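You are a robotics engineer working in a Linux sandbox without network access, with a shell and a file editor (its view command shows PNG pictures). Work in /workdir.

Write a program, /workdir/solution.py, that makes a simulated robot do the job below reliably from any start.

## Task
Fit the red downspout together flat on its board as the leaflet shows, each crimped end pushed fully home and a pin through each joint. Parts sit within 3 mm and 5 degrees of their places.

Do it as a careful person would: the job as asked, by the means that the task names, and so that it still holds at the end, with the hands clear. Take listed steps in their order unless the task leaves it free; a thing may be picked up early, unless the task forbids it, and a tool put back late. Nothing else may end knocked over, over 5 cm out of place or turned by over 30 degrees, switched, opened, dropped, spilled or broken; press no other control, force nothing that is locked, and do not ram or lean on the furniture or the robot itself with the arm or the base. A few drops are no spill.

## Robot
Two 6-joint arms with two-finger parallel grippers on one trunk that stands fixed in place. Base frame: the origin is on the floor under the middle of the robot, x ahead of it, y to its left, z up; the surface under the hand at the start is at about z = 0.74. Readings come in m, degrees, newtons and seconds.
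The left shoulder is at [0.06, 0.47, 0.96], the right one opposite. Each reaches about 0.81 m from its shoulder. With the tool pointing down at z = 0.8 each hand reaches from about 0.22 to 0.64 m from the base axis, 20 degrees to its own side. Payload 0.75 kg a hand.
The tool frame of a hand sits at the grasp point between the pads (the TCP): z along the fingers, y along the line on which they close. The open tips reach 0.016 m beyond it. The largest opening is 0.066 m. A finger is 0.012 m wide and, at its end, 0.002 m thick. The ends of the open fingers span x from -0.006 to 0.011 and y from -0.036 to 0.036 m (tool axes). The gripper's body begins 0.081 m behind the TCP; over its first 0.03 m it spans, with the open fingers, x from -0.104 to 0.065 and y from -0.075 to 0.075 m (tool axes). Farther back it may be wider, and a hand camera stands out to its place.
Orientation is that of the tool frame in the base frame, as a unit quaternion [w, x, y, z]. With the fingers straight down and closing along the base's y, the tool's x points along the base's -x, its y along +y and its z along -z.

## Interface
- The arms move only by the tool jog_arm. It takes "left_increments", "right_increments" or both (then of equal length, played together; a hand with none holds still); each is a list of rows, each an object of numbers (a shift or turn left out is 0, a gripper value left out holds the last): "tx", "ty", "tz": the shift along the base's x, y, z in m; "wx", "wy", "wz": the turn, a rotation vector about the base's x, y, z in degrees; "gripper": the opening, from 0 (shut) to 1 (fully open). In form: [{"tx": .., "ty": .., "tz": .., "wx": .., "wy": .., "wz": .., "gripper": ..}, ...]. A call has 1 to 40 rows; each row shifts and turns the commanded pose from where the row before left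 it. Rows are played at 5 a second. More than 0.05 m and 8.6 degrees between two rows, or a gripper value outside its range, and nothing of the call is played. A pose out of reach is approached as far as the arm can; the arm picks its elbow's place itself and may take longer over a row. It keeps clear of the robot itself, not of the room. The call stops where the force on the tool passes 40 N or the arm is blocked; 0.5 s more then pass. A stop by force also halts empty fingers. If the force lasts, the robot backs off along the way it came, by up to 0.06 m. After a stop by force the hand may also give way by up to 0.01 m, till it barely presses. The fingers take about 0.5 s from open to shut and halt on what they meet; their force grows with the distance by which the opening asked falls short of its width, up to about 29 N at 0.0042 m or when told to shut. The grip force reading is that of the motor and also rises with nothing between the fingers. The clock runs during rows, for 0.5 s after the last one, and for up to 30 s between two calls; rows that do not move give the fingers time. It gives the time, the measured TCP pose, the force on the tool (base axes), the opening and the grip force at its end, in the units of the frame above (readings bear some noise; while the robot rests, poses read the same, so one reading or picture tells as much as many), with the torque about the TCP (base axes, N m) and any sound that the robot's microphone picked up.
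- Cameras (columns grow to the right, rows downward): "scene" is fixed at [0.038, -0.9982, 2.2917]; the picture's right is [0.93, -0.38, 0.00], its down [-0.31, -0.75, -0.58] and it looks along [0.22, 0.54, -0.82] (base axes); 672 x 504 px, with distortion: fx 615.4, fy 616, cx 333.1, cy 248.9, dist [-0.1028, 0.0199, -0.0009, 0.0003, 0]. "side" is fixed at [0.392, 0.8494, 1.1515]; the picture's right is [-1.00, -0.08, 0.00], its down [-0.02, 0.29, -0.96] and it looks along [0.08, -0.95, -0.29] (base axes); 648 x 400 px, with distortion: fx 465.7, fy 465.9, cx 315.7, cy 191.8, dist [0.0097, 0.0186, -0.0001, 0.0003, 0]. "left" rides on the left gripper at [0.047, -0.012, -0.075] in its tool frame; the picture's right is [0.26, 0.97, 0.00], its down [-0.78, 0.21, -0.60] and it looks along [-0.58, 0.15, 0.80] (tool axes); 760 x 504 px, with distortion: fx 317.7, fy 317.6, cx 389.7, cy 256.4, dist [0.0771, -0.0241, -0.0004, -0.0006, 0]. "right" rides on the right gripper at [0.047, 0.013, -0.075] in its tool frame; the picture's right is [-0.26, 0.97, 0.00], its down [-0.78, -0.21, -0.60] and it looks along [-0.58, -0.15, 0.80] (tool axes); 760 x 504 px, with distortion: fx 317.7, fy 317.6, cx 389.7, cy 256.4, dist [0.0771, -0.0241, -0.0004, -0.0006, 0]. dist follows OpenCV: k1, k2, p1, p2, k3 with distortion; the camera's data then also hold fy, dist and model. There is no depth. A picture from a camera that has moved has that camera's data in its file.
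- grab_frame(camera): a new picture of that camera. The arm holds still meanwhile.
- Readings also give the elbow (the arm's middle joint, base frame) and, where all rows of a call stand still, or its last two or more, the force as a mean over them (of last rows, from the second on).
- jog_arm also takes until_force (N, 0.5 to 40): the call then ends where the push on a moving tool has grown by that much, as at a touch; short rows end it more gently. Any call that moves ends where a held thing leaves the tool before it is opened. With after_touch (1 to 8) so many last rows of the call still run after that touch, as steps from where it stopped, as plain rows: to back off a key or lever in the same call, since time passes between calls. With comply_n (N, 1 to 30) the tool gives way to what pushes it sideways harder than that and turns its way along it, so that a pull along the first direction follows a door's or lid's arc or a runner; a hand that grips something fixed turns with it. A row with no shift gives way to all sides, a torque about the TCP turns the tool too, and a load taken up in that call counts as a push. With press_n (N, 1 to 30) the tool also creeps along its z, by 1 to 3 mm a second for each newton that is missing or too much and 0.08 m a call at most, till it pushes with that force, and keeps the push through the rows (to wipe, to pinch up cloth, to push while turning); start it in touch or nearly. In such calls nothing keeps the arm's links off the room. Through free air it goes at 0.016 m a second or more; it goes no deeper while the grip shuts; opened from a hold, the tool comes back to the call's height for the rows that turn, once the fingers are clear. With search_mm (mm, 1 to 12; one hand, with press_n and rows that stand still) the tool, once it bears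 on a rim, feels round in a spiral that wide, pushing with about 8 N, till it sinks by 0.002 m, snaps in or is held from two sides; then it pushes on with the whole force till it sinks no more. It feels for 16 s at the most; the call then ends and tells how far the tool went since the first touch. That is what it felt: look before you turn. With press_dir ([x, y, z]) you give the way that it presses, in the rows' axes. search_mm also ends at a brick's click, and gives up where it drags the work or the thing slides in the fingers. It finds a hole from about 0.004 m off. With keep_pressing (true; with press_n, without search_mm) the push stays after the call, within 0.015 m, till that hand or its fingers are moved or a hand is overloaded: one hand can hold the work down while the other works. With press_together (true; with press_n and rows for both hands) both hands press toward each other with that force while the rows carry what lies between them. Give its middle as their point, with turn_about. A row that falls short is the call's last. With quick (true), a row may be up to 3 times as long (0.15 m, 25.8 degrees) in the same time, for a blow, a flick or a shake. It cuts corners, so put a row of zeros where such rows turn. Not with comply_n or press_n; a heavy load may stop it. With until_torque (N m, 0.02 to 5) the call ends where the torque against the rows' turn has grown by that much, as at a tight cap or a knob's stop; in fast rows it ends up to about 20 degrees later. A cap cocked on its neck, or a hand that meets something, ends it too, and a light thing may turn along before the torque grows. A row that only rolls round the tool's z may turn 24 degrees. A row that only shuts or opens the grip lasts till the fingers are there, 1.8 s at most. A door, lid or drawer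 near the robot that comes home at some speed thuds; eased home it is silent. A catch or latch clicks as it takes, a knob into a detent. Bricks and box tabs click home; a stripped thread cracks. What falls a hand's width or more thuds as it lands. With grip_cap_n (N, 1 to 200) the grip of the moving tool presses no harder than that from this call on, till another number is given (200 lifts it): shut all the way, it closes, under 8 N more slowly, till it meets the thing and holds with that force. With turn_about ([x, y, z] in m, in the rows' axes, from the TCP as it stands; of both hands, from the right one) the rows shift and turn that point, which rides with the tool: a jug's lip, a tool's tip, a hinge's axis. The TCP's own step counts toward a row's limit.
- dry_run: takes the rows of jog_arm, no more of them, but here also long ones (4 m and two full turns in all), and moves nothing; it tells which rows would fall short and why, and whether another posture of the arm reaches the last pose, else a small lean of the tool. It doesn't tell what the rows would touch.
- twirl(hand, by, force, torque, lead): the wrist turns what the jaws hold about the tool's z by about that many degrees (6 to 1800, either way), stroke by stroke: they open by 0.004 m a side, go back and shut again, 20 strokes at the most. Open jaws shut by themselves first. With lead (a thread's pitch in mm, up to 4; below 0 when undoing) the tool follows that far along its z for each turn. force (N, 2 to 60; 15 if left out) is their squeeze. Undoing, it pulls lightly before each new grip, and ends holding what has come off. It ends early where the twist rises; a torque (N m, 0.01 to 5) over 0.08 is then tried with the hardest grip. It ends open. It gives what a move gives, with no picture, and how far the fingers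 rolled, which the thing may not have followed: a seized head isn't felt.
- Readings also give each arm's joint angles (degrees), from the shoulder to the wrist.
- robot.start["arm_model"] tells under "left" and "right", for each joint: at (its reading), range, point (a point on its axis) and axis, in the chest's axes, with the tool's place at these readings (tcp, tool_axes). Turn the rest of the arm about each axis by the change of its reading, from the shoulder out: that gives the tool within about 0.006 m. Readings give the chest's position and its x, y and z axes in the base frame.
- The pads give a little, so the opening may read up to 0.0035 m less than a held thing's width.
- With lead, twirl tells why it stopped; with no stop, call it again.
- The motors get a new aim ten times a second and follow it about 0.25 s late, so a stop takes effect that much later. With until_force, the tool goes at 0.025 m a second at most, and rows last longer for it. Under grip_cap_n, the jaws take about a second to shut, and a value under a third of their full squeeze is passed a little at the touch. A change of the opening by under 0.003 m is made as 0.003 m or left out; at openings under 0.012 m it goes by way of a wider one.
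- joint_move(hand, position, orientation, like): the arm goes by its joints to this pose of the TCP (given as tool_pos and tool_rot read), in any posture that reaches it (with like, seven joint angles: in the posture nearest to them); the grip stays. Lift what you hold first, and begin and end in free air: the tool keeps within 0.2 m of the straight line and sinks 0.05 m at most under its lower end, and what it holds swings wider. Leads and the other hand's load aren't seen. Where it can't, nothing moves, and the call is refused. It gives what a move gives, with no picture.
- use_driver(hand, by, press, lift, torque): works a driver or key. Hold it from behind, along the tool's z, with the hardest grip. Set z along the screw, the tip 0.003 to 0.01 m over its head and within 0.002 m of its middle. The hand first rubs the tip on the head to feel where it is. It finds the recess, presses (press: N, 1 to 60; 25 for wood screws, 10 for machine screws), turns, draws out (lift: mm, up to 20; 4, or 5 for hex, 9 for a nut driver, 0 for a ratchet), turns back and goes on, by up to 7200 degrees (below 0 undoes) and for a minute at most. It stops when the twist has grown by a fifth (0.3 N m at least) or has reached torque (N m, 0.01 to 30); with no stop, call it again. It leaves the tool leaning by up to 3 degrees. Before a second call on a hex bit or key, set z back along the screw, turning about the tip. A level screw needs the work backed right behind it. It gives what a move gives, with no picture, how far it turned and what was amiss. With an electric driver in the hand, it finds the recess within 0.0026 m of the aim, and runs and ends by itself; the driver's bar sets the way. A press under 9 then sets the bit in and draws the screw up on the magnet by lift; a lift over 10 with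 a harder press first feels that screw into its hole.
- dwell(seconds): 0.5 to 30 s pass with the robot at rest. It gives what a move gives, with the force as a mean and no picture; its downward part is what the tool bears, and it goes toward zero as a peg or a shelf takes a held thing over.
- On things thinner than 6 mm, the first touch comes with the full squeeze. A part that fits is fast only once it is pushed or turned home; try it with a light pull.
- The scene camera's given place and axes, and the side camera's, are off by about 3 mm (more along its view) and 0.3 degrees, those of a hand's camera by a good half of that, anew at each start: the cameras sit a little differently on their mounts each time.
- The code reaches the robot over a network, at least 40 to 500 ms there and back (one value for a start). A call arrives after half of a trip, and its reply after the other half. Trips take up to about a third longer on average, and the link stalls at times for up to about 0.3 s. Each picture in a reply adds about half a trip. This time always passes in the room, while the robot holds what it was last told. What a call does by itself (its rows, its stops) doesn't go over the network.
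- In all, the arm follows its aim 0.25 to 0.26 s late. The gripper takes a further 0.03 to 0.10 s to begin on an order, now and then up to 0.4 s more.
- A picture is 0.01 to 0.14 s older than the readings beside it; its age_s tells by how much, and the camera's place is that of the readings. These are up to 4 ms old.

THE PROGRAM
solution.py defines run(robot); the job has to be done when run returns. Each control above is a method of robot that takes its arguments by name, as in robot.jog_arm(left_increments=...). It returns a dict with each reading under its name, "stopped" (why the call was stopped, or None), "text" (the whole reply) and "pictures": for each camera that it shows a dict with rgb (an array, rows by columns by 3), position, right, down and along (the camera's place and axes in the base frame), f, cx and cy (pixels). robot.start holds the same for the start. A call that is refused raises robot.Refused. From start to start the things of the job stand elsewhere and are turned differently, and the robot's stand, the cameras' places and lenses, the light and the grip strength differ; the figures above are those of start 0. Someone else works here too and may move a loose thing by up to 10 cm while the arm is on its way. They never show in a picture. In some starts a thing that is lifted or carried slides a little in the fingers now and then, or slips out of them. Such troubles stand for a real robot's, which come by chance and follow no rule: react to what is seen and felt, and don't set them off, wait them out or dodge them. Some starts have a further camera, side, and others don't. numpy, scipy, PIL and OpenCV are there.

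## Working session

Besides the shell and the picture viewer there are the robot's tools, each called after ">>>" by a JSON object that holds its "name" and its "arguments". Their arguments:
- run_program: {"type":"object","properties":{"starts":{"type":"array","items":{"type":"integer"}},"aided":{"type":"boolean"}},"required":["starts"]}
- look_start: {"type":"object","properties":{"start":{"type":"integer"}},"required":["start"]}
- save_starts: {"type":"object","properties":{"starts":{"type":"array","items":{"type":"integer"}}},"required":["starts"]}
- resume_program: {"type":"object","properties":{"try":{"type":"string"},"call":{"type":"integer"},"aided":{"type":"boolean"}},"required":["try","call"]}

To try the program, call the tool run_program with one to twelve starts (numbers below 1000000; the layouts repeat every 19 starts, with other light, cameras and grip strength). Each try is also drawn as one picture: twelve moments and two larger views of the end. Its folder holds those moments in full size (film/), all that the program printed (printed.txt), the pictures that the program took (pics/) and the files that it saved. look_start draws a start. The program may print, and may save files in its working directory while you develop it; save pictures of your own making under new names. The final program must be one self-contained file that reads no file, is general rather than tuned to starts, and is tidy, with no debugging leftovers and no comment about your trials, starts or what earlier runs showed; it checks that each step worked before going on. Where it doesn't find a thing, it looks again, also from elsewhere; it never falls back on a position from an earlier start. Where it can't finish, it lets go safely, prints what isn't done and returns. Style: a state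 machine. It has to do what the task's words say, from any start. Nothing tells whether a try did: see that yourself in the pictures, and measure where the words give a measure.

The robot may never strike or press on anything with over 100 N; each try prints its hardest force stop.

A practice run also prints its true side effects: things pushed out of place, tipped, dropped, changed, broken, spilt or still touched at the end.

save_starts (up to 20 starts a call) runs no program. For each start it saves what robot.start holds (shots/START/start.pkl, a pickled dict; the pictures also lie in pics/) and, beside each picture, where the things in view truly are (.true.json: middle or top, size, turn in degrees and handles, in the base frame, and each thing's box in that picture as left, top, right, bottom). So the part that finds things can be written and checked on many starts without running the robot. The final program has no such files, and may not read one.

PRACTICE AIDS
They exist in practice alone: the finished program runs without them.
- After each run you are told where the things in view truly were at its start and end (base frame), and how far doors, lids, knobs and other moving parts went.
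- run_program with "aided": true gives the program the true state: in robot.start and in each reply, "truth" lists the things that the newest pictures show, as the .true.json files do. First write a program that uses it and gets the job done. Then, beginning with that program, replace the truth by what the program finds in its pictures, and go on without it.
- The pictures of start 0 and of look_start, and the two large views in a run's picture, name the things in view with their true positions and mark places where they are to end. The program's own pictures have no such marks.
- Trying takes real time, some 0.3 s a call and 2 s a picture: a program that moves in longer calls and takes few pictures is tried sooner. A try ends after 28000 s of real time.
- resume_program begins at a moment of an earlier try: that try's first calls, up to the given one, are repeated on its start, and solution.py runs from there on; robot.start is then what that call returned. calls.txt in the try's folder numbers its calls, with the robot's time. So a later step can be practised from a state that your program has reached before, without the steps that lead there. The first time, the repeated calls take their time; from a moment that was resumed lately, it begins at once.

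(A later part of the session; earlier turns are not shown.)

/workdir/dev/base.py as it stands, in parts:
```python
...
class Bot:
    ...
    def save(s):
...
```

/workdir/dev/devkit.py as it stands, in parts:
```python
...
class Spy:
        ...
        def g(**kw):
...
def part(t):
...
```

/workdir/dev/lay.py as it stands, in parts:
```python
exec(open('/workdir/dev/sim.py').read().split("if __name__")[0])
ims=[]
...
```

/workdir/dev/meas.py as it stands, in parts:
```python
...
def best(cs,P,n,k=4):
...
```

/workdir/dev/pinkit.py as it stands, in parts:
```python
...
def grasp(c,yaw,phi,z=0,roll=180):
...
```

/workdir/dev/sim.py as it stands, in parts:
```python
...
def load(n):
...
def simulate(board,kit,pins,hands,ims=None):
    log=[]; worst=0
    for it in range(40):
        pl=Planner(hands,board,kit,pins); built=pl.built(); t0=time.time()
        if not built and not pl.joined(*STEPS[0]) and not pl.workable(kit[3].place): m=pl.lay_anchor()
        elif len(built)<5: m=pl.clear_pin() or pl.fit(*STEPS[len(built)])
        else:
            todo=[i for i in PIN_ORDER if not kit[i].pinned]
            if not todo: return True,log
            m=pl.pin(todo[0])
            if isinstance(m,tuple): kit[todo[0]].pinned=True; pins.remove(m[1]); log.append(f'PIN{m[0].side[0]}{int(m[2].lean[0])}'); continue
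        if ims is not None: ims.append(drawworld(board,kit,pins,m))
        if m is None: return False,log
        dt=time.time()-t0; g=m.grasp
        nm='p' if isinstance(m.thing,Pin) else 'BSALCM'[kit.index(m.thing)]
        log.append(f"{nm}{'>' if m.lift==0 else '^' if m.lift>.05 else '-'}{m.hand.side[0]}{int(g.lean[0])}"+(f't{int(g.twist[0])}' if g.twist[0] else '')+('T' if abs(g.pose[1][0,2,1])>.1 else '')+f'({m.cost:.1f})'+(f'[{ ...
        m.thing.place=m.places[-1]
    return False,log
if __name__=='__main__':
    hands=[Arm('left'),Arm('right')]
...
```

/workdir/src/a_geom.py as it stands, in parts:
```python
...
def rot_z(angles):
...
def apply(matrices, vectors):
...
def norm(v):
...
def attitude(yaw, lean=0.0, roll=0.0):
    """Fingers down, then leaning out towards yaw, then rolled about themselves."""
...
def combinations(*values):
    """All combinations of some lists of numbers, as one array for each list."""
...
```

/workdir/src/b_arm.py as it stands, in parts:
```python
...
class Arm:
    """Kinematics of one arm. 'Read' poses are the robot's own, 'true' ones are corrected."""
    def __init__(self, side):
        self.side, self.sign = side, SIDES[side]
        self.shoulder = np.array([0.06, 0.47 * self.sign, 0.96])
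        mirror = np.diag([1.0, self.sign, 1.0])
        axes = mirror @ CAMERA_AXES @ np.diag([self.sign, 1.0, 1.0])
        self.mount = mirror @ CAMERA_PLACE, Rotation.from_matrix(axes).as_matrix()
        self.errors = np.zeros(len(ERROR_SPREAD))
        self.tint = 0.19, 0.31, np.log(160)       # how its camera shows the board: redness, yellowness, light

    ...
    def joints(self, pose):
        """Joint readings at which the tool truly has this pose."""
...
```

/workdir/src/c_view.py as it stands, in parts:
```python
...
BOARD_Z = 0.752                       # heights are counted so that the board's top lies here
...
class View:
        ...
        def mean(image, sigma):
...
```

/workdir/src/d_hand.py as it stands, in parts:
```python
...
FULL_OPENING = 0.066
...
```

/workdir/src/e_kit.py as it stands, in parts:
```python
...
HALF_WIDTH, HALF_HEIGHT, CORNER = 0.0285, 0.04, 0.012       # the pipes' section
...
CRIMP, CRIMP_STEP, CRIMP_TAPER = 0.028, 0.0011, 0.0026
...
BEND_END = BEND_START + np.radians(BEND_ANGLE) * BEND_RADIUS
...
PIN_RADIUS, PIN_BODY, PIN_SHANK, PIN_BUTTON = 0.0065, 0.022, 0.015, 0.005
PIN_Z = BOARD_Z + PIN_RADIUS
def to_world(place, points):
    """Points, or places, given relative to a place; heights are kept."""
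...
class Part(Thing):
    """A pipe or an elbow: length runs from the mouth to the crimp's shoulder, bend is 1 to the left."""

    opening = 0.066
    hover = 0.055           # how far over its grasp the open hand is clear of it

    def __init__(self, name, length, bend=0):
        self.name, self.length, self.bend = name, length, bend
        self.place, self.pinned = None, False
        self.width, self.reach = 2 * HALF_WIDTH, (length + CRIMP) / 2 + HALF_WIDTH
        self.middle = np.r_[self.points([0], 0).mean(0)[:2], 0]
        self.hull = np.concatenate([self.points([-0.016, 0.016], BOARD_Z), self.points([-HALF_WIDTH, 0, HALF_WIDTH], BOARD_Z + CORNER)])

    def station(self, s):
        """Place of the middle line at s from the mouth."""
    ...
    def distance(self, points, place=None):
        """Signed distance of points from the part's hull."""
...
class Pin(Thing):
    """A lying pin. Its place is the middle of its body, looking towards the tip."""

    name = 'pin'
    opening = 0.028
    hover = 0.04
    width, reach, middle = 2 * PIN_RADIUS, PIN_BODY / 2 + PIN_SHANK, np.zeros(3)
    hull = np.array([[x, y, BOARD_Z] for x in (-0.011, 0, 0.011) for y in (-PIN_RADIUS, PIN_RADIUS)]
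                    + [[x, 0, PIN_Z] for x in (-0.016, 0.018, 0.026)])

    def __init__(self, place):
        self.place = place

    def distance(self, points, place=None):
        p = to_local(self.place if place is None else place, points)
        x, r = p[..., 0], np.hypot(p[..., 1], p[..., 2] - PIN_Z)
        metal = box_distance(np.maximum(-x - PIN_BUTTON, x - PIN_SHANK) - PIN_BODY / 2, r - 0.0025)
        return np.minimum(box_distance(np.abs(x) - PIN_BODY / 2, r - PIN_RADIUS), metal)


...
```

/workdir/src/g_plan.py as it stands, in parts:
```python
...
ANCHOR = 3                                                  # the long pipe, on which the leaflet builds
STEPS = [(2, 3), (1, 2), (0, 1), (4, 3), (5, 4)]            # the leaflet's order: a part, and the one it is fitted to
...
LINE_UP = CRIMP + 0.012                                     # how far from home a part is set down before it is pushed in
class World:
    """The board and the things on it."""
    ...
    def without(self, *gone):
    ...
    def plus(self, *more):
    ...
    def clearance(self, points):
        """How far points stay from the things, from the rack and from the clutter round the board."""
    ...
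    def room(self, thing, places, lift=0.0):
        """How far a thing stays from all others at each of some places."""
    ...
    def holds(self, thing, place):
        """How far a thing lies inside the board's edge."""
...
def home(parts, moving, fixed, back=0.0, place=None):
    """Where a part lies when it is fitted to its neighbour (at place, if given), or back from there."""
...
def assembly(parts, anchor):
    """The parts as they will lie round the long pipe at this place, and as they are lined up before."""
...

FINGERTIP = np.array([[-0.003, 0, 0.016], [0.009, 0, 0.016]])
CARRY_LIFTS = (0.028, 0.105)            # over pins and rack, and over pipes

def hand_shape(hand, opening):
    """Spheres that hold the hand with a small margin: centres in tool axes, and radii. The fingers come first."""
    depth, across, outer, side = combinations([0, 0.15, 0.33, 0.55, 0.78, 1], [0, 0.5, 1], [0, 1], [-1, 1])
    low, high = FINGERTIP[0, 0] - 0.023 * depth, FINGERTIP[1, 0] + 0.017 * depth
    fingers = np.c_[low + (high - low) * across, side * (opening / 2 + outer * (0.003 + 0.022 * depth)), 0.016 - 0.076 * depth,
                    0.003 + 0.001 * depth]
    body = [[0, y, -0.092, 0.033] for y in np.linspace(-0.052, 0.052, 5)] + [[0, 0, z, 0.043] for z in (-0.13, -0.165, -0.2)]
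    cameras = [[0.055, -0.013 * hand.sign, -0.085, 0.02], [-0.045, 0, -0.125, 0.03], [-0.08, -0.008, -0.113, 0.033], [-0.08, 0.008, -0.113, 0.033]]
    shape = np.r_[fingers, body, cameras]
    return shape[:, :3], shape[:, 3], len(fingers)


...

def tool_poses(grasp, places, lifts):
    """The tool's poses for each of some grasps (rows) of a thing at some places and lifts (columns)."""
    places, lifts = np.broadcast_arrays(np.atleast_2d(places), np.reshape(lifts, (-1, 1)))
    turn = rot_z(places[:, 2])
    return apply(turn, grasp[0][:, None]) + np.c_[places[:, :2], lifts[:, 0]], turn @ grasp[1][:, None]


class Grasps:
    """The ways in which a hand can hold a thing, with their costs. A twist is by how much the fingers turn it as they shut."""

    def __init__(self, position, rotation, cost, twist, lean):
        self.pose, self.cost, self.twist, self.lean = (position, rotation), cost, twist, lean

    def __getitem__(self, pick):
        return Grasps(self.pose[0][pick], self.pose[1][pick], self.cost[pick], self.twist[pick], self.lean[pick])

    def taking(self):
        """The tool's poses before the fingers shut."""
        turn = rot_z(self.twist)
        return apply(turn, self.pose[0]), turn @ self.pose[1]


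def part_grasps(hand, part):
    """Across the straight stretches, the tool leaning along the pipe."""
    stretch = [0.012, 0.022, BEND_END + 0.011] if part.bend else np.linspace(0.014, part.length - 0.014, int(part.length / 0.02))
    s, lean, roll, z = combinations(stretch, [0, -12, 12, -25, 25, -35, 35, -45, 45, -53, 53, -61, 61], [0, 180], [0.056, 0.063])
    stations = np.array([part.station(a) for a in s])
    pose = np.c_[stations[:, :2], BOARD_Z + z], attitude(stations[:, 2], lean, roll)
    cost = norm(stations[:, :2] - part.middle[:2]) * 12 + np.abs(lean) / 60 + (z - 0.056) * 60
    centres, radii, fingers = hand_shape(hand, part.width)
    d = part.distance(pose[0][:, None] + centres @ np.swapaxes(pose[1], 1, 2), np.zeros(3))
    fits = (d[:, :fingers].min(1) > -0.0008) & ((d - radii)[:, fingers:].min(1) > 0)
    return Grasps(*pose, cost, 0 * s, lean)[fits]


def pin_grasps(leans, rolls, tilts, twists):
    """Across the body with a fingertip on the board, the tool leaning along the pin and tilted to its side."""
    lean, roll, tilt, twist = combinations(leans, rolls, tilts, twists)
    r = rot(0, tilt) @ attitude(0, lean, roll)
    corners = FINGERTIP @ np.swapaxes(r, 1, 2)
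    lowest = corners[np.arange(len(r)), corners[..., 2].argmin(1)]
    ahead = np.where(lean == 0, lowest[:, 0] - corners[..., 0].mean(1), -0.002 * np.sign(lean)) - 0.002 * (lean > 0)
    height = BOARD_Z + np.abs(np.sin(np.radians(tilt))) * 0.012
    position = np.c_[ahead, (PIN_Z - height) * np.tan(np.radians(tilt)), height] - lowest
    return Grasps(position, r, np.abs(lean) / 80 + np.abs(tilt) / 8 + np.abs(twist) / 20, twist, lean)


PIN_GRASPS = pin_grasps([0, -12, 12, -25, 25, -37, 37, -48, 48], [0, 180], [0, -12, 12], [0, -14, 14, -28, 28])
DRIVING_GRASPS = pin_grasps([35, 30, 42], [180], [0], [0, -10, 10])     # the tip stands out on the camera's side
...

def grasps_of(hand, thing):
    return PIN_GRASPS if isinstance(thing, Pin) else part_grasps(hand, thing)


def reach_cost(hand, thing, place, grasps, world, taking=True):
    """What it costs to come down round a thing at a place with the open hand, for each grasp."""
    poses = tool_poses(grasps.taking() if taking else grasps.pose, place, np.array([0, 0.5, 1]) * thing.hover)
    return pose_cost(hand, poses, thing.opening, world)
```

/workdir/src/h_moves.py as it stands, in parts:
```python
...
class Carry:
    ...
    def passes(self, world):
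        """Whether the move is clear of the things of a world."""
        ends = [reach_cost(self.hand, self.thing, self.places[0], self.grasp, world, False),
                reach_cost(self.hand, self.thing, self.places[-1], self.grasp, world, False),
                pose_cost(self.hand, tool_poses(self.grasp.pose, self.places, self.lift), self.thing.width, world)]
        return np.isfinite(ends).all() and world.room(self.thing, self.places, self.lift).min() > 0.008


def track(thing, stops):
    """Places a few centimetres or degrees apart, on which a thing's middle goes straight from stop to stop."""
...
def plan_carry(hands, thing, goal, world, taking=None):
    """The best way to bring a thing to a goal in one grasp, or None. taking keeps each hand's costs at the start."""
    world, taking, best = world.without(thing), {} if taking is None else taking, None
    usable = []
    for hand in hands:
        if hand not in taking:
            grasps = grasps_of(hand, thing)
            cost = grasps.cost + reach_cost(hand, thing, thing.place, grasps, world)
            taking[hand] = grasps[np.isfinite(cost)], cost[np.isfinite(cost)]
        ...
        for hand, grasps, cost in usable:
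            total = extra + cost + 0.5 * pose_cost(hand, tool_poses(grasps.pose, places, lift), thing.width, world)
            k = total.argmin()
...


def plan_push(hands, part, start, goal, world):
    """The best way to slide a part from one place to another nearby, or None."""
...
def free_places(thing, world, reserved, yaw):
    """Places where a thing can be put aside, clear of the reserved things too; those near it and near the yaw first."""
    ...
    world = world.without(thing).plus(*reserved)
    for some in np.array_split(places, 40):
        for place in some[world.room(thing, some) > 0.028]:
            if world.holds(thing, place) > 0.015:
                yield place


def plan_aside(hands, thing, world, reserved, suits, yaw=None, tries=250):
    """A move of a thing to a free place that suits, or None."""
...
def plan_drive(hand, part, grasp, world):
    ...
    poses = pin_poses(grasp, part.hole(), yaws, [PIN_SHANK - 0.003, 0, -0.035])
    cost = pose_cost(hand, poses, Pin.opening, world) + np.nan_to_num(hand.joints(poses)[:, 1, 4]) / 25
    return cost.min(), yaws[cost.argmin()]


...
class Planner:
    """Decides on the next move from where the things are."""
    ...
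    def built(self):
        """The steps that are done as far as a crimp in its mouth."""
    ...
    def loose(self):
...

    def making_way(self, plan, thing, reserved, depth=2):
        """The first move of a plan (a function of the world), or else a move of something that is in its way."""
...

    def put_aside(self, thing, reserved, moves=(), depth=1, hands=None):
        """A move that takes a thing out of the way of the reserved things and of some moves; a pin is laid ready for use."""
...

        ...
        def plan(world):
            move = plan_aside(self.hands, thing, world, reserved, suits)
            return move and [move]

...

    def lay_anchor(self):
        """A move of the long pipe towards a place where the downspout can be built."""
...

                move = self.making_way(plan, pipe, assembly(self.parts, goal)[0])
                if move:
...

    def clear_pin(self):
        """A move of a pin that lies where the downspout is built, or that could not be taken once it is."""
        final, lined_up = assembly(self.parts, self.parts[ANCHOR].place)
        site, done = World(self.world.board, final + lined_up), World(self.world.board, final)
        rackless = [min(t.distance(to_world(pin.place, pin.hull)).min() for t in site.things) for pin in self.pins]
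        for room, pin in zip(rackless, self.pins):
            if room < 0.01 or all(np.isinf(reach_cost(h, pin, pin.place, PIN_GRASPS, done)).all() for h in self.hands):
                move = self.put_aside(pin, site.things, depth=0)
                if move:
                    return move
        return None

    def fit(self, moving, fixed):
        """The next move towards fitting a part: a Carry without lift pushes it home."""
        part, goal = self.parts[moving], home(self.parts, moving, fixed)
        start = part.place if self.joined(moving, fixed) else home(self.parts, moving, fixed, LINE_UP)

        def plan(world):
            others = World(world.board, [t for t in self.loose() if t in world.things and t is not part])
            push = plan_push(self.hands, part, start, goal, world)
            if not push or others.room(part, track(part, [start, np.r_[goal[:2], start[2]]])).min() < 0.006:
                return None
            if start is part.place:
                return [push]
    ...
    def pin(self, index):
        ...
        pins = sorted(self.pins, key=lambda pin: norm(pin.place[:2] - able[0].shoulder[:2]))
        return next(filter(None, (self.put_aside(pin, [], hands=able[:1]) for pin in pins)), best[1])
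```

```bash
cd /workdir && python - <<'E'
import re
p='src/h_moves.py'; s=open(p).read()
a=s.index("    def clear_pin(self):"); b=s.index("    def fit(self, moving, fixed):")
s=s[:a]+'''    def clear_pin(self):
        """A move for a pin that lies where the downspout is built, or that would be harder to take once it is."""
        final, lined_up = assembly(self.parts, self.parts[ANCHOR].place)
        coming = [final[moving] for moving, _ in STEPS[len(self.built()):]] + lined_up[len(self.built()):]
        done = World(self.world.board, final)
        for pin in self.pins:
            later = min((PIN_GRASPS.cost + reach_cost(hand, pin, pin.place, PIN_GRASPS, done)).min() for hand in self.hands)
            if min(part.distance(to_world(pin.place, pin.hull)).min() for part in coming) < 0.008:
                later = np.inf
            for depth in (0, 1) if later > 3 else (0,) if later > 1.2 else ():
                move = self.put_aside(pin, final + lined_up, depth=depth, dearest=later - 0.5)
                if move:
                    return move
        return None

'''+s[b:]
s=s.replace("def put_aside(self, thing, reserved, moves=(), depth=1, hands=None):","def put_aside(self, thing, reserved, moves=(), depth=1, hands=None, dearest=np.inf):")
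s=s.replace("""            move = plan_aside(self.hands, thing, world, reserved, suits)
            return move and [move]""","""            move = plan_aside(self.hands, thing, world, reserved, suits)
            return [move] if move and move.cost < dearest else None""")
s=s.replace("""            others = World(world.board, [t for t in self.loose() if t in world.things and t is not part])
            push = plan_push(self.hands, part, start, goal, world)
            if not push or others.room(part, track(part, [start, np.r_[goal[:2], start[2]]])).min() < 0.006:
                return None
""","""            others = World(world.board, [t for t in self.loose() if t in world.things and t is not part])
            push = plan_push(self.hands, part, start, goal, world)
            if not push or others.clearance(swept).min() < 0.006:
                return None
""")
s=s.replace("""home(self.parts, moving, fixed, LINE_UP)

        def plan(world):
            others""","""home(self.parts, moving, fixed, LINE_UP)
        swept = np.concatenate([to_world(place, part.hull) for place in track(part, [start, np.r_[goal[:2], start[2]]])])
        swept = swept[self.parts[fixed].distance(swept) > 0.004]

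        def plan(world):
            others""")
s=s.replace("""        return next(filter(None, (self.put_aside(pin, [], hands=able[:1]) for pin in pins)), best[1])""",
"""        move = next(filter(None, (self.put_aside(pin, [], hands=able[:1]) for pin in pins)), best[1])
        return move or next(filter(None, (self.put_aside(pin, []) for pin in pins)), None)""")
open(p,'w').write(s)
p='src/g_plan.py'; s=open(p).read()
s=s.replace("[0, 180], [0, -12, 12], [0, -14, 14, -28, 28])","[0, 180], [0, -10, 10, -20, 20], [0, -14, 14, -28, 28])")
s=s.replace("np.abs(tilt) / 8 +","np.abs(tilt) / 12 +")
open(p,'w').write(s)
E
python dev/sim.py 2>&1 | cut -c1-420 | sed 's/A-l[0-9]*([0-9.]*) A>l[0-9]*([0-9.]*)/A/; s/B-l0(0.5) B>l0(0.7)/B/; s/C-r0(0.5) C>r0(0.5)/C/; s/M-r0(0.1) M>r0(0.1)/M/'; python - <<'E'
import pickle
s=pickle.load(open('/workdir/shots/0/start.pkl','rb')); print([j['range'] for j in s['arm_model']['left']['joints']] if 'joints' in s['arm_model']['left'] else s['arm_model']['left'])
E
```

```text
0 True 8 p-l-25(0.4) p-r-12(1.2) S-r-25(0.5) p-r48t14(2.5) p-l-12(0.3) A S-r0(0.1) S-l35(1.0) S>l0(0.4) B C M-r12(0.4) M>r0(0.1) PINr35 PINr35 PINl35 PINr35 p-r12T(2.4) PINr35
1 True 6 p-l0(0.0) p-l0(0.0) A S-r0(0.1) S-l35(1.1) S>l0(0.2) B C M PINl35 PINr35 PINl35 PINl42 p-l0(0.2) PINr35
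2 True 7 p-l0(0.0) p-l0(0.1) p-l0(0.0) A S-r25(0.7) S-l25(0.9) S>l0(0.2) B C-r-12(0.7) C>r-25(0.9) M PINl35 PINl35 PINl35 p-l0(0.0) PINl35 p-l-12(0.4) PINr35
3 True 7 p-l12(0.3) A S-l0(0.2) S>l0(0.4) B C M PINl35 p-r0T(0.9) PINr35 p-l12T(1.3) PINl35 p-r-12(0.4) PINr35 PINr35
4 False 2 p-r25(0.4)
5 True 6 p-l0(1.0) p-l-12(0.2) p-l-37T(2.7) p-l25(0.4) A S-r0(0.1) S-l45(1.6) S>l0(0.4) B C M PINl35 PINr35 PINl35 PINr35 p-l-12(1.2) PINr35
6 True 12 p-l0(0.0) A S-l-12(0.5) S>l0(0.2) B C-r-12(0.7) C>r-25(0.9) M PINl35 PINl35 p-l0(0.0) PINl35 p-r-37T(3.3) PINl35 p^l-48T(6.4) PINr35
7 True 5 p^l12T(6.4) p-r12T(5.4) A S-l0(0.3) S>l0(0.2) B C M PINr35 PINr35 PINl35 p-r0(0.5) PINr35 p-r0(0.0) PINr35
8 False 7 p-l37T(2.3) p-l0(0.3) A S-r0(0.1) S-l45(1.6) S>l0(0.4) B C M PINl35 p-r0(0.2) PINr35 PINl35 p-r-25T(3.6) PINr35
9 True 9 p-l-12T(1.5) p-l0(0.2) A S-l0(0.1) S>l0(0.2) B C M PINl35 PINr35 PINr30 p-r-37t28(3.3) PINr35 p-l0(0.0) PINr35
10 True 8 p-l0(0.1) p-l0(0.0) A S-l25(0.9) S>l0(0.4) B C M PINl35 PINr35 PINr30 p-l-12(1.8) PINr35 p-r0T(2.5) PINr35
11 True 4 p-l0(0.1) A S-l0(0.1) S>l0(0.2) B C M PINl35 PINl35 PINl35 p-l0(0.1) PINl35 p-r0(0.1) PINr35
12 True 8 p-l0(0.0) p-l0(0.0) p-l0(0.4) A S-l-25(1.3) S>l0(0.2) B C M PINl35 PINr35 PINl35 p-r0T(1.3) PINr35 p-l48(2.7) PINr35
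13 True 6 p-l0(0.0) A S-r0(0.1) S-l53(1.7) S>l0(0.2) B C M PINl35 p-r0(0.0) PINr35 PINl35 p-l-25(0.3) PINr35 p-l-12T(2.5) PINr35
14 True 5 p-l-12(0.4) p-l0(0.2) A S-l-12(0.7) S>l0(0.2) B C-r0(0.5) C>r0(0.6) M-r12(0.8) M>r0(0.1) PINl35 PINr35 p-r12(0.8) PINl35 p-r-25(0.6) PINl35 p-r0(0.6) PINr35
15 True 8 p-l0(0.1) p-l25(0.6) A S-r0(0.1) S-l53(2.1) S>l12(0.5) B C M PINr35 p-r0(0.3) PINr35 PINl35 p-r0(0.6) PINl35 p-r-25T(2.6) PINr35
16 True 9 p-r25(0.5) p-l0(0.3) p-l-12(0.4) p-l25(2.8) A S-l0(0.3) S>l0(0.2) B C M PINl35 PINr35 PINl35 PINl35 p-l0t28T(4.7) PINr35
17 True 7 p-l0(0.2) p-l0(0.0) A S-r0(0.1) S-l25(1.0) S>l0(0.2) B C M PINl35 PINr35 PINl35 p-r-12T(2.8) PINr35 p-l-12(2.2) PINr35
18 True 7 p-l-12(1.1) p-l37(1.6) A S-r0(0.1) S-l35(1.9) S>l0(0.3) B C M PINr35 PINr35 PINr35 p-r-12(1.8) PINr35 p-r-12(0.6) PINr42
{'at': [36.58, 11.51, 0.0, 82.99, 0.08, 86.73, 36.45], 'range': [[-175.0, 175.0], [-104.0, 70.0], [0.0, 0.0], [2.0, 178.0], [-175.0, 175.0], [-105.0, 126.0], [-175.0, 175.0]], 'point': [[0.06, 0.47, -0.048], [0.06, 0.47, 0.0], [0.06, 0.47, 0.0], [0.1549, 0.3995, 0.2821], [0.315, 0.2807, 0.2664], [0.3951, 0.2213, 0.2585], [0.3932, 0.2225, 0.1538]], 'axis': [[0.0, 0.0, -1.0], [0.5959, 0.803, 0.0], [0.0, 0.0, 0.0], [0.5959, 0.803, 0.0], [-0.8005, 0.5941, 0.0785], [0.5959, 0.8031, -0.0013], [0.0181, -0.0118, 0.9998]], 'slides': [False, False, False, False, False, False, False], 'tcp': [0.3916, 0.2237, 0.0588], 'tool_axes': [[-0.9998, 0.0013, 0.0173], [0.0015, 0.9999, 0.0117], [-0.0173, 0.0118, -0.9998]]}
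```

```bash
cd /workdir && python dev/sim.py 4; cp tmp/a.png tmp/b.png; python dev/sim.py 8 >/dev/null; python - <<'E'
import sys; sys.path.insert(0,'/workdir/dev')
from PIL import Image
import numpy as np
a=np.array(Image.open('/workdir/tmp/a.png')); b=np.array(Image.open('/workdir/tmp/b.png'))
Image.fromarray(np.r_[b[:300,:1800] if b.shape[1]>=1800 else np.pad(b,((0,0),(0,1800-b.shape[1]),(0,0)))[:300],a[-600:]]).save('/workdir/tmp/a.png')
E
```

```text
4 False 2 p-r25(0.4)
```

View /workdir/tmp/a.png

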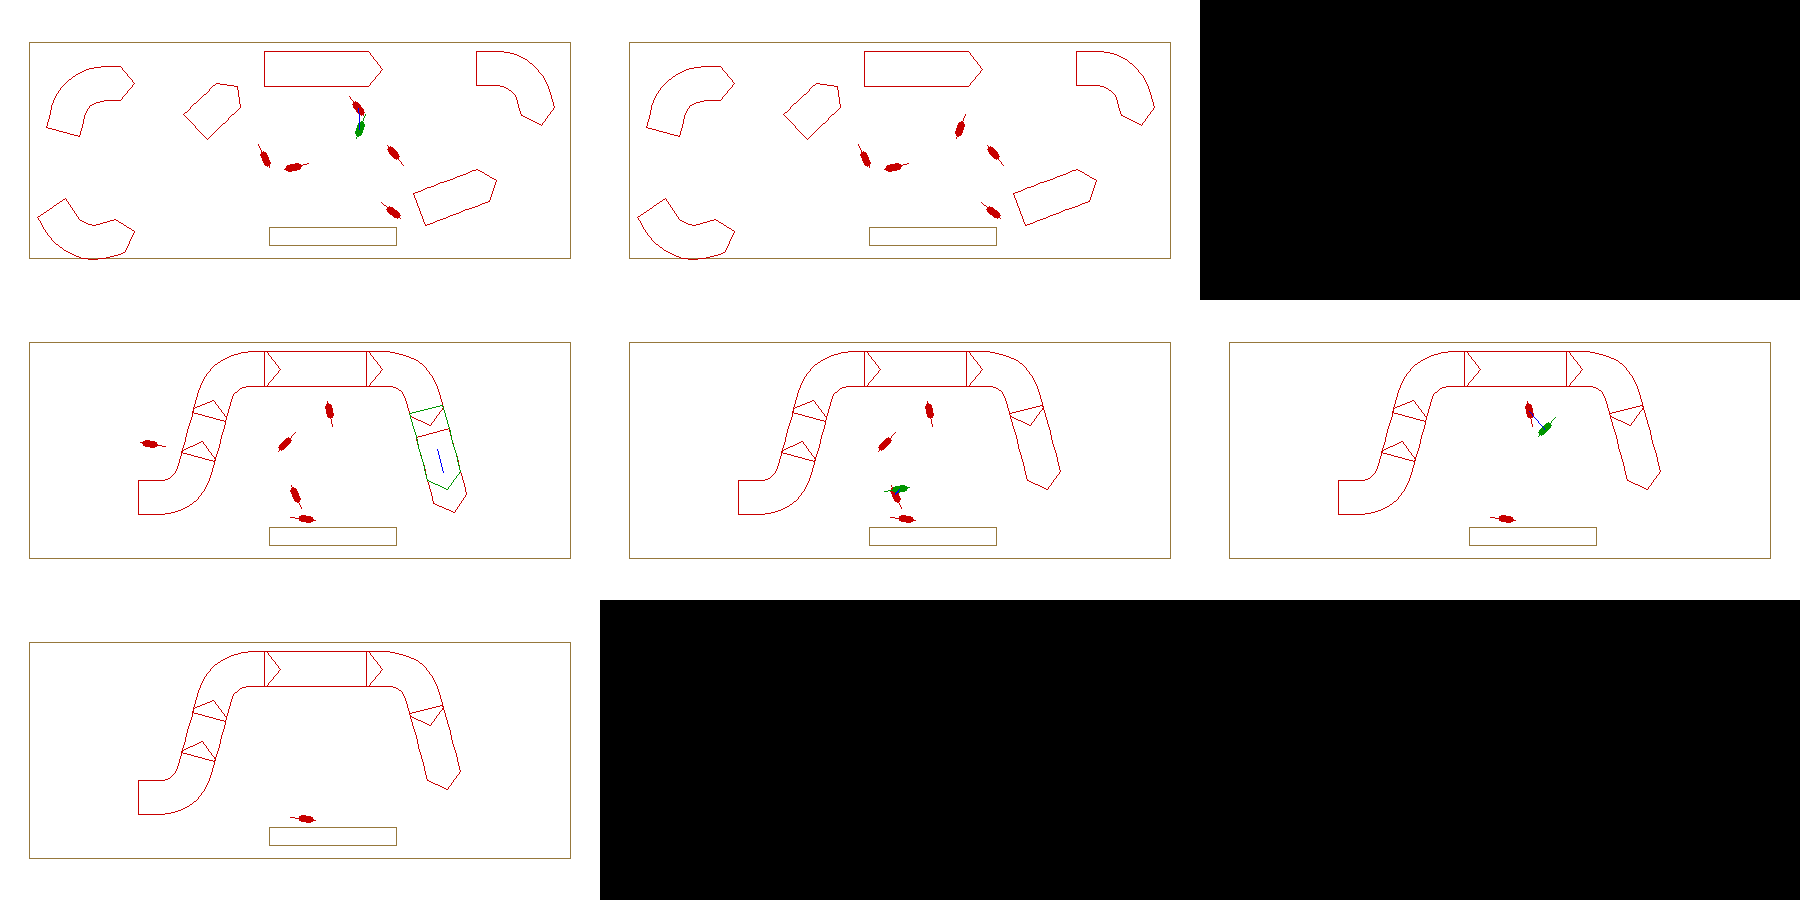

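```bash
cd /workdir && python - <<'E'
p='src/g_plan.py'; s=open(p).read()
a=s.index("def hand_shape(hand, opening):"); b=s.index("def tool_poses(")
s=s[:a]+'''def hand_shape(hand, pose, opening):
    """Spheres that hold the hand with a small margin, in some poses: centres, radii and the count of the fingers' spheres."""
    depth, across, outer, side = combinations([0, 0.15, 0.33, 0.55, 0.78, 1], [0, 0.5, 1], [0, 1], [-1, 1])
    low, high = FINGERTIP[0, 0] - 0.023 * depth, FINGERTIP[1, 0] + 0.017 * depth
    fingers = np.c_[low + (high - low) * across, side * outer * (0.003 + 0.022 * depth), 0.016 - 0.076 * depth, 0.003 + 0.001 * depth]
    body = [[0, y, -0.092, 0.033] for y in np.linspace(-0.052, 0.052, 5)] + [[0, 0, z, 0.043] for z in (-0.13, -0.165, -0.2)]
    cameras = [[0.055, -0.013 * hand.sign, -0.085, 0.02], [-0.045, 0, -0.125, 0.03],
               [-0.08, -0.008, -0.113, 0.033], [-0.08, 0.008, -0.113, 0.033]]
    shape = np.r_[fingers, body, cameras, hand.load]
    spread = np.outer(np.r_[side, np.zeros(len(shape) - len(side))], [0, 0.5, 0])
    centres = shape[:, :3] + np.asarray(opening)[..., None, None] * spread
    return pose[0][..., None, :] + centres @ np.swapaxes(pose[1], -1, -2), shape[:, 3], len(fingers)


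def hand_room(hand, pose, opening, world):
    """How far the hand stays from everything, in each of some poses; only the fingers may touch the board."""
    points, radii, fingers = hand_shape(hand, pose, opening)
    over_board = (points[..., fingers:, 2] - radii[fingers:]).min(-1) - BOARD_Z
    return np.minimum((world.clearance(points) - radii).min(-1), over_board)


def pose_cost(hand, poses, opening, world):
    """For rows of poses that the hand passes in turn: a cost that grows near limits and things, infinite if it cannot."""
    q = hand.joints(poses)
    leeway = np.where(np.abs(np.diff(q, axis=1)).max((1, 2), initial=0) < 40, hand.leeway(q).min(1), -1)
    room = np.full(len(q), -1.0)
    good = leeway > 0
    opening = np.broadcast_to(opening, len(q))[good, None]
    room[good] = hand_room(hand, (poses[0][good], poses[1][good]), opening, world).min(1, initial=1)
    return np.where(room > 0, 1.5 * np.exp(-np.abs(leeway) / 3) + 2 * np.exp(-np.abs(room) / 0.005), np.inf)


'''+s[b:]
a=s.index("class Grasps:"); b=s.index("def grasps_of(")
s=s[:a]+'''class Grasps:
    """The ways in which a hand can hold a thing, with their costs. A twist is by how much the fingers turn it as they shut."""

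    def __init__(self, position, rotation, cost, lean, twist, width, opening):
        self.pose = position, rotation
        self.cost, self.lean, self.twist, self.width, self.opening = np.broadcast_arrays(cost, lean, twist, width, opening)

    def columns(self):
        return (*self.pose, self.cost, self.lean, self.twist, self.width, self.opening)

    def __getitem__(self, pick):
        return Grasps(*(column[pick] for column in self.columns()))

    def __add__(self, more):
        return Grasps(*map(np.concatenate, zip(self.columns(), more.columns())))

    def taking(self):
        """The tool's poses before the fingers shut."""
        turn = rot_z(self.twist)
        return apply(turn, self.pose[0]), turn @ self.pose[1]


def part_grasps(hand, part):
    """Across the straight stretches, the tool leaning along the pipe."""
    stretch = [0.012, 0.022, BEND_END + 0.011] if part.bend else np.linspace(0.014, part.length - 0.014, int(part.length / 0.02))
    s, lean, roll, z = combinations(stretch, [0, -12, 12, -25, 25, -35, 35, -45, 45, -53, 53, -61, 61], [0, 180], [0.056, 0.063])
    stations = np.array([part.station(a) for a in s])
    pose = np.c_[stations[:, :2], BOARD_Z + z], attitude(stations[:, 2], lean, roll)
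    cost = norm(stations[:, :2] - part.middle[:2]) * 12 + np.abs(lean) / 60 + (z - 0.056) * 60
    points, radii, fingers = hand_shape(hand, pose, 2 * HALF_WIDTH)
    d = part.distance(points, np.zeros(3))
    fits = (d[:, :fingers].min(1) > -0.0008) & ((d - radii)[:, fingers:].min(1) > 0)
    return Grasps(*pose, cost, lean, 0, 2 * HALF_WIDTH, FULL_OPENING)[fits]


def body_grasps(leans, rolls, tilts, twists):
    """Across a pin's body with a fingertip on the board, the tool leaning along the pin and tilted to its side."""
    lean, roll, tilt, twist = combinations(leans, rolls, tilts, twists)
    r = rot(0, tilt) @ attitude(0, lean, roll)
    corners = FINGERTIP @ np.swapaxes(r, 1, 2)
    lowest = corners[np.arange(len(r)), corners[..., 2].argmin(1)]
    ahead = np.where(lean == 0, lowest[:, 0] - corners[..., 0].mean(1), -0.002 * np.sign(lean)) - 0.002 * (lean > 0)
    height = BOARD_Z + np.abs(np.sin(np.radians(tilt))) * 0.0095
    position = np.c_[ahead, (PIN_Z - height) * np.tan(np.radians(tilt)), height] - lowest
    cost = np.abs(lean) / 80 + np.abs(tilt) / 10 + np.abs(twist) / 16
    return Grasps(position, r, cost, lean, twist, 2 * PIN_RADIUS, PIN_OPENING)


def end_grasps(leans, rolls, twists):
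    """From a pin's button to its tip, the tool leaning across the pin."""
    lean, roll, twist = combinations(leans, rolls, twists)
    r = attitude(90, lean, roll)
    corners = FINGERTIP @ np.swapaxes(r, 1, 2)
    slant, middle = np.radians(lean), corners.mean(1)
    ahead = (PIN_RADIUS - middle[:, 2] + corners[..., 2].min(1)) * np.tan(slant)
    position = np.c_[0 * lean + (PIN_SHANK - PIN_BUTTON) / 2, ahead - middle[:, 1], BOARD_Z - corners[..., 2].min(1)]
    length = PIN_BUTTON + PIN_BODY + PIN_SHANK
    return Grasps(position, r, 0.9 + np.abs(lean) / 80 + np.abs(twist) / 10, lean, twist, length, length + 0.014)


PIN_LEANS = [0, -12, 12, -25, 25, -37, 37, -48, 48]
PIN_GRASPS = body_grasps(PIN_LEANS, [0, 180], [0, -10, 10], [0, -14, 14, -28, 28]) + end_grasps(PIN_LEANS, [0, 180], [0, -8, 8])
DRIVING_GRASPS = body_grasps([35, 30, 42], [180], [0], [0, -10, 10])     # the tip stands out on the camera's side
DRIVING_GRASPS.cost = np.abs(DRIVING_GRASPS.lean - 35) / 15 + np.abs(DRIVING_GRASPS.twist) / 12


'''+s[b:]
s=s.replace("return pose_cost(hand, poses, thing.opening, world)","return pose_cost(hand, poses, grasps.opening, world)")
s=s.replace("FINGERTIP = np","PIN_OPENING = 0.028\nFINGERTIP = np")
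open(p,'w').write(s)
p='src/h_moves.py'; s=open(p).read()
s=s.replace("self.lift), self.thing.width, world)","self.lift), self.grasp.width, world)").replace("places, lift), thing.width, world)","places, lift), grasps.width, world)").replace("Pin.opening","PIN_OPENING")
open(p,'w').write(s)
p='src/e_kit.py'; s=open(p).read()
s=s.replace("    opening = 0.066\n","").replace("    opening = 0.028\n","")
s=s.replace("self.width, self.reach = 2 * HALF_WIDTH, (length + CRIMP) / 2 + HALF_WIDTH","self.reach = (length + CRIMP) / 2 + HALF_WIDTH")
s=s.replace("width, reach, middle = 2 * PIN_RADIUS, PIN_BODY / 2 + PIN_SHANK, np.zeros(3)","reach, middle = PIN_BODY / 2 + PIN_SHANK, np.zeros(3)")
open(p,'w').write(s)
p='src/b_arm.py'; s=open(p).read()
s=s.replace("        self.tint = 0.19","        self.load = np.zeros((0, 4))              # spheres round what it holds, in tool axes\n        self.tint = 0.19")
open(p,'w').write(s)
p='dev/sim.py'; s=open(p).read()
s=s.replace("+f'({m.cost:.1f})'","+('E' if .03<g.width[0]<.05 else '')+f'({m.cost:.1f})'")
open(p,'w').write(s)
E
cat > dev/t4.py <<'E'
exec(open('/workdir/dev/sim.py').read().split("if __name__")[0])
hands=[Arm('left'),Arm('right')]; b,kit,pins=load(4); pl=Planner(hands,b,kit,pins); m=pl.clear_pin(); m.thing.place=m.places[-1]
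S=kit[1]; final,lu=assembly(kit,kit[3].place)
for h in hands: print(np.isfinite(reach_cost(h,S,S.place,part_grasps(h,S),pl.world.without(S))).sum())
fp=list(free_places(S,pl.world,final+lu,S.place[2])); print(len(fp)); print(np.array(fp[:10]))
print(plan_aside(hands,S,pl.world,final+lu,lambda p:0))
print(pl.put_aside(S,final+lu))
E
python dev/t4.py; cat > dev/sh.sh <<'E'
cut -c1-420 | sed 's/A-l[0-9]*([0-9.]*) A>l[0-9]*([0-9.]*)/A/; s/B-l0(0.5) B>l0(0.7)/B/; s/C-r0(0.5) C>r0(0.5)/C/; s/M-r0(0.1) M>r0(0.1)/M/'
E
python dev/sim.py 2>&1 | bash dev/sh.sh
```

```text
47
0
8
[[  0.3975   0.3565 320.    ]
 [  0.4725   0.2935 140.    ]
 [  0.336   -0.4      0.    ]
 [  0.311   -0.4      0.    ]
 [  0.286   -0.4      0.    ]
 [  0.434   -0.4    180.    ]
 [  0.409   -0.4    180.    ]
 [  0.384   -0.4    180.    ]]
<__main__.Carry object at 0x7f3353460f30>
<__main__.Carry object at 0x7f333abd7650>
0 False 72 p-l-25(0.4) p-r-12(1.2)[7s] S-r-25(0.5)[8s] p-r48t14(2.7)[3s] p-l-12(0.3)[4s] A-l12(0.9)[4s] A>l25(1.1)[3s] S-r0(0.1)[4s] S-l35(1.0) S>l0(0.4)[3s] B-l0(0.5)[3s] B>l0(0.7)[3s] C-r0(0.5)[3s] C>r0(0.5)[3s] M-r12(0.4)[4s] M>r0(0.1)[3s] PINr35 PINr35 PINl35 PINr35
1 True 5 p-l0(0.0) p-l0(0.0) A S-r0(0.1) S-l35(1.1) S>l0(0.2) B C M PINl35 PINr35 PINl35 PINl42 p-l0(0.2) PINr35
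2 True 6 p-l0(0.0) p-l0(0.1) p-l0(0.0) A S-r25(0.7) S-l25(0.9) S>l0(0.2) B C-r-12(0.7) C>r-25(0.9) M PINl35 PINl35 PINl35 p-l0(0.0) PINl35 p-l-12(0.4) PINr35
3 True 6 p-l12(0.3) A S-l0(0.2) S>l0(0.4) B C M PINl35 p-r0T(1.0) PINr35 p-r37E(1.5) PINl35 p-r-12(0.4) PINr35 PINr35
4 False 2 p-r0(0.1) p-r25(0.4)
5 True 7 p-l0(1.0) p-l-12(0.2) p-l25(0.6) A S-r0(0.1) S-l53(1.5) S>l0(0.4) B C M PINl35 PINr35 PINr30 p-l-12(1.2) PINl35 p-r-48E(2.3) PINr35
6 True 9 p-l0(0.0) A S-l-12(0.5) S>l0(0.2) B C-r-12(0.7) C>r-25(0.9) M PINl35 PINl35 p-l0(0.0) PINl35 p-l37E(2.5) PINl35 p-l-48(2.8) PINr35
7 True 4 p-l-12E(5.1) p-r-12E(3.8) A S-l0(0.3) S>l0(0.2) B C M PINr35 PINr35 PINl35 p-r0(0.5) PINr35 p-r0(0.0) PINr35
8 True 7 p-l0(0.3) A S-r0(0.1) S-l45(1.6) S>l0(0.4) B C M PINl35 p-r12E(3.1) PINr35 p-r0(0.1) PINl35 p-r-25T(3.8) PINr35 p-r37t8E(3.5) PINr35
9 True 8 p-l-12T(1.7) p-l0(0.2) A S-l0(0.1) S>l0(0.2) B C M PINl35 PINr35 PINr30 p-r-48t14(3.5) PINr35 p-l0(0.0) PINr35
10 True 8 p-l0(0.1) p-l0(0.0) A S-l25(0.9) S>l0(0.4) B C M PINl35 PINr35 PINr30 p-l-12(1.8) PINr35 p-r25E(1.5) PINr35
11 True 4 p-l0(0.1) A S-l0(0.1) S>l0(0.2) B C M PINl35 PINl35 PINl35 p-l0(0.1) PINl35 p-r0(0.1) PINr35
12 True 8 p-l0(0.0) p-l0(0.0) p-l0(0.4) A S-l-25(1.3) S>l0(0.2) B C M PINl35 PINr35 PINl35 p-r0T(1.5) PINr35 p-l48(2.7) PINr35
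13 True 10 p-l0(0.0) A S-r0(0.1) S-l53(1.7) S>l0(0.2) B C M PINl35 p-r0(0.0) PINr35 PINl35 p-l-25(0.3) PINr35 p-l-12T(2.7) PINr35
14 True 4 p-l-12(0.4) p-l0(0.2) A S-l-12(0.7) S>l0(0.2) B C-r0(0.5) C>r0(0.6) M-r12(0.8) M>r0(0.1) PINl35 PINr35 p-r12(0.8) PINl35 p-r-25(0.6) PINl35 p-r0(0.6) PINr35
15 True 6 p-l0(0.1) p-l25(0.6) p-l-37T(2.2) A S-r0(0.1) S-l53(2.1) S>l12(0.5) B C M PINr35 PINr35 PINl35 p-r0(0.3) PINl35 p-r0(0.6) PINr35
16 True 9 p-r25(0.5) p-l0(0.3) p-l-12(0.4) p-l0E(2.6) A S-l0(0.3) S>l0(0.2) B C M PINl35 PINr35 PINl35 PINl35 p-r-48t28(5.1) PINr35
17 True 6 p-l0(0.2) p-l0(0.0) A S-r0(0.1) S-l25(1.0) S>l0(0.2) B C M PINl35 PINr35 PINl35 p-r-12T(3.0) PINr35 p-l-12(2.2) PINr35
18 True 6 p-l-12(1.1) p-l37(1.6) A S-r0(0.1) S-l35(1.9) S>l0(0.3) B C M PINr35 PINr35 PINr35 p-r-12(1.8) PINr35 p-r-12(0.6) PINr42
```

```bash
cd /workdir && python - <<'E'
p='src/g_plan.py'; s=open(p).read()
s=s.replace('''def body_grasps(leans, rolls, tilts, twists):''','''def body_grasps(leans, rolls, tilts, twists, plays):''')
s=s.replace("lean, roll, tilt, twist = combinations(leans, rolls, tilts, twists)","lean, roll, tilt, twist, play = combinations(leans, rolls, tilts, twists, plays)")
s=s.replace("""    cost = np.abs(lean) / 80 + np.abs(tilt) / 10 + np.abs(twist) / 16
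    return Grasps(position, r, cost, lean, twist, 2 * PIN_RADIUS, PIN_OPENING)""","""    cost = np.abs(lean) / 80 + np.abs(tilt) / 10 + np.abs(twist) / 16 + (PIN_PLAY - play) * 120
    width = 2 * PIN_RADIUS
    return Grasps(position, r, cost, lean, twist, width, width + play)[play > 0.006 + np.abs(twist) * 0.0002]""")
s=s.replace("def end_grasps(leans, rolls, twists):","def end_grasps(leans, rolls, twists, plays):").replace("lean, roll, twist = combinations(leans, rolls, twists)","lean, roll, twist, play = combinations(leans, rolls, twists, plays)")
s=s.replace("""    return Grasps(position, r, 0.9 + np.abs(lean) / 80 + np.abs(twist) / 10, lean, twist, length, length + 0.014)""",
"""    cost = 0.9 + np.abs(lean) / 80 + np.abs(twist) / 10 + (PIN_PLAY - play) * 120
    return Grasps(position, r, cost, lean, twist, length, length + play)""")
s=s.replace("""PIN_GRASPS = body_grasps(PIN_LEANS, [0, 180], [0, -10, 10], [0, -14, 14, -28, 28]) + end_grasps(PIN_LEANS, [0, 180], [0, -8, 8])
DRIVING_GRASPS = body_grasps([35, 30, 42], [180], [0], [0, -10, 10]) ""","""PIN_GRASPS = (body_grasps(PIN_LEANS, [0, 180], [0, -10, 10, -20, 20], [0, -14, 14, -28, 28], [PIN_PLAY, 0.009])
              + end_grasps(PIN_LEANS, [0, 180], [0, -8, 8], [PIN_PLAY, 0.009]))
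DRIVING_GRASPS = body_grasps([35, 30, 42], [180], [0], [0, -10, 10], [PIN_PLAY]) """)
s=s.replace("PIN_OPENING = 0.028\n","PIN_PLAY = 0.015                        # by how much the fingers open wider than a pin\nPIN_OPENING = 2 * PIN_RADIUS + PIN_PLAY\n")
open(p,'w').write(s)
p='src/h_moves.py'; s=open(p).read()
s=s.replace("""    for some in np.array_split(places, 40):
        for place in some[world.room(thing, some) > 0.028]:
            if world.holds(thing, place) > 0.015:
                yield place
""","""    tight = []
    for some in np.array_split(places, 40):
        room = world.room(thing, some)
        tight += [place for place in some[(room > 0.014) & (room <= 0.028)]]
        yield from (place for place in some[room > 0.028] if world.holds(thing, place) > 0.015)
    yield from (place for place in tight if world.holds(thing, place) > 0.005)
""")
a=s.index("    def making_way("); b=s.index("    def lay_anchor(")
s=s[:a]+'''    def site(self, thing, anchor=None):
        """The parts, lined up and fitted, that go in before a thing is needed."""
        final, lined_up = assembly(self.parts, self.parts[ANCHOR].place if anchor is None else anchor)
        order = [moving for moving, _ in STEPS]
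        count = next((k for k, i in enumerate(order) if self.parts[i] is thing), len(order))
        return [final[i] for i in [ANCHOR] + order[:count]] + lined_up[len(self.built()):count]

    def making_way(self, plan, thing, depth=2):
        """The first move of a plan (a function of the world), or else a move of something that is in its way."""
        moves = plan(self.world)
        if moves or not depth:
            return moves and moves[0]
        loose = [t for t in self.loose() if t is not thing]
        moves = plan(self.world.without(*loose))
        for other in loose if moves else ():
            if any(not m.passes(World(self.world.board, [other])) for m in moves):
                move = self.put_aside(other, moves, depth - 1)
                if move:
                    return move
        return None

    def put_aside(self, thing, moves=(), depth=1, hands=None, dearest=np.inf):
        """A move that takes a thing off the site and out of the way of some moves; a pin is laid ready for use."""
        reserved = self.site(thing) + [m.thing.at(m.places[-1]) for m in moves]
        later = self.world.without(thing, *self.parts).plus(*reserved)

        def suits(place):
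            if not all(m.passes(World(self.world.board, [thing.at(place)])) for m in moves):
                return np.inf
            if isinstance(thing, Part):
                return min(reach_cost(h, thing, place, part_grasps(h, thing), later).min() for h in self.hands)
            costs = np.array([reach_cost(h, thing, place, DRIVING_GRASPS[[0]], later).min() for h in hands or self.hands])
            return costs.min() + 0.7 * np.isinf(costs).sum() if costs.min() < 1.5 else np.inf

        def plan(world):
            move = plan_aside(self.hands, thing, world, reserved, suits)
            return [move] if move and move.cost < dearest else None

        return self.making_way(plan, thing, depth)

'''+s[b:]
s=s.replace("move = self.making_way(plan, pipe, assembly(self.parts, goal)[0])","move = self.making_way(plan, pipe)")
s=s.replace("move = self.put_aside(pin, final + lined_up, depth=depth, dearest=later - 0.5)","move = self.put_aside(pin, depth=depth, dearest=later - 0.5)")
s=s.replace("""        final, lined_up = assembly(self.parts, self.parts[ANCHOR].place)
        return self.making_way(plan, part, final + lined_up)""","""        return self.making_way(plan, part)""")
s=s.replace("self.put_aside(pin, [], hands=able[:1])","self.put_aside(pin, hands=able[:1])").replace("self.put_aside(pin, [])","self.put_aside(pin)")
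s=s.replace("""    def site(self, thing, anchor=None):""","""    def site(self, thing):""").replace("self.parts[ANCHOR].place if anchor is None else anchor)","self.parts[ANCHOR].place)")
open(p,'w').write(s)
E
python dev/sim.py 2>&1 | bash dev/sh.sh
```

```text
0 True 11 p-l-25(0.4) p-r-12(1.2) S-r-25(0.5) p-r48T(2.4) p-l-12(0.3) A S-r0(0.1) S-l45(1.9) S>l0(0.4) B C M-r12(0.4) M>r0(0.1) PINr35 PINr35 PINl35 PINr35 p-r12T(2.7) PINr35
1 True 10 p-l0(0.0) p-l0(0.0) A S-r0(0.1) S-l35(1.1) S>l0(0.2) B C M PINl35 PINr35 PINl35 PINl42 p-l0(0.2) PINr35
2 True 11 p-l0(0.0) p-l0(0.1) p-l0(0.0) A S-r25(0.7) S-l25(0.9) S>l0(0.2) B C-r-12(0.7) C>r-25(0.9) M PINl35 PINl35 PINl35 p-l0(0.0) PINl35 p-l-12(0.4) PINr35
3 True 10 p-l12(0.3) A S-l0(0.2) S>l0(0.4) B C M PINl35 p-r0T(1.0) PINr35 p-r37E(1.5) PINl35 p-r-12(0.4) PINr35 PINr35
4 True 12 p-r0(0.1) p-r25(0.4) S-l0(0.1) A S-l0(0.1) S>l0(0.2) B C M PINr35 PINr35 PINl35 p-r0E(1.8) PINr35 p-l12(0.2) PINr35
5 True 9 p-l0(1.0) p-l-12(0.2) p-l25(0.6) A S-r0(0.1) S-l53(1.5) S>l0(0.4) B C M PINl35 PINr35 PINr30 p-l-12(1.2) PINl35 p-r25t-14T(4.1) PINr35
6 True 13 p-l0(0.0) A S-l-12(0.5) S>l0(0.2) B C-r-12(0.7) C>r-25(0.9) M PINl35 PINl35 p-l0(0.0) PINl35 p-l37E(2.4) PINl35 p^l-48T(6.9) PINr35
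7 True 7 p-l-12E(5.1) p-r-12E(3.0) A S-l0(0.3) S>l0(0.2) B C M PINr35 PINr35 PINl35 p-r0(0.5) PINr35 p-r0(0.0) PINr35
8 True 10 p-l0(0.3) A S-r0(0.1) S-l45(1.6) S>l0(0.4) B C M PINl35 p-r12E(3.1) PINr35 p-r0(0.1) PINl35 p-r-25T(3.8) PINr35 p-r37t8E(3.5) PINr35
9 True 10 p-l0T(1.7) p-l0(0.2) A S-l0(0.1) S>l0(0.2) B C M PINl35 PINr35 PINr30 p-r-48(3.1) PINr35 p-l0(0.0) PINr35
10 True 12 p-l0(0.1) p-l0(0.0) A S-l25(0.9) S>l0(0.4) B C M PINl35 PINr35 PINr30 p-l-12(1.8) PINr35 p-r25E(1.5) PINr35
11 True 7 p-l0(0.1) A S-l0(0.1) S>l0(0.2) B C M PINl35 PINl35 PINl35 p-l0(0.1) PINl35 p-r0(0.1) PINr35
12 True 14 p-l0(0.0) p-l0(0.0) p-l0(0.4) A S-l-25(1.3) S>l0(0.2) B C M PINl35 PINr35 PINl35 p-r0T(1.5) PINr35 p-l48(2.7) PINr35
13 True 14 p-l0(0.0) A S-r0(0.1) S-l53(1.7) S>l0(0.2) B C M PINl35 p-r0(0.0) PINr35 PINl35 p-l-25(0.3) PINr35 p-l-12T(2.7) PINr35
14 True 7 p-l-25(0.5) p-l0(0.0) A S-l-12(0.7) S>l0(0.2) B C-r0(0.5) C>r0(0.6) M-r12(0.8) M>r0(0.1) PINl35 PINr35 p-r12(0.8) PINl35 p-r-25(0.6) PINl35 p-r0(0.6) PINr35
15 True 9 p-l0(0.1) p-l25(0.6) p-l-37T(2.2) A S-r0(0.1) S-l53(2.1) S>l12(0.5) B C M PINr35 PINr35 PINl35 p-r0(0.3) PINl35 p-r0(0.6) PINr35
16 True 13 p-r25(0.5) p-l-12(0.3) p-l-12(0.4) p-l0E(2.7) A S-l0(0.3) S>l0(0.2) B C M PINl35 PINr35 PINl35 PINl35 p-r-48t14(4.7) PINr35
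17 True 9 p-l0(0.2) p-l0(0.0) A S-r0(0.1) S-l25(1.0) S>l0(0.2) B C M PINl35 PINr35 PINl35 p-r-12T(3.0) PINr35 p-l-12(2.2) PINr35
18 True 11 p-l-12(1.1) A S-r0(0.1) S-l35(1.1) S>l0(0.3) B C M PINr35 PINr35 p-r-12(0.2) PINl35 p-r-12(1.8) PINr35 p-r37E(3.4) PINr35
```

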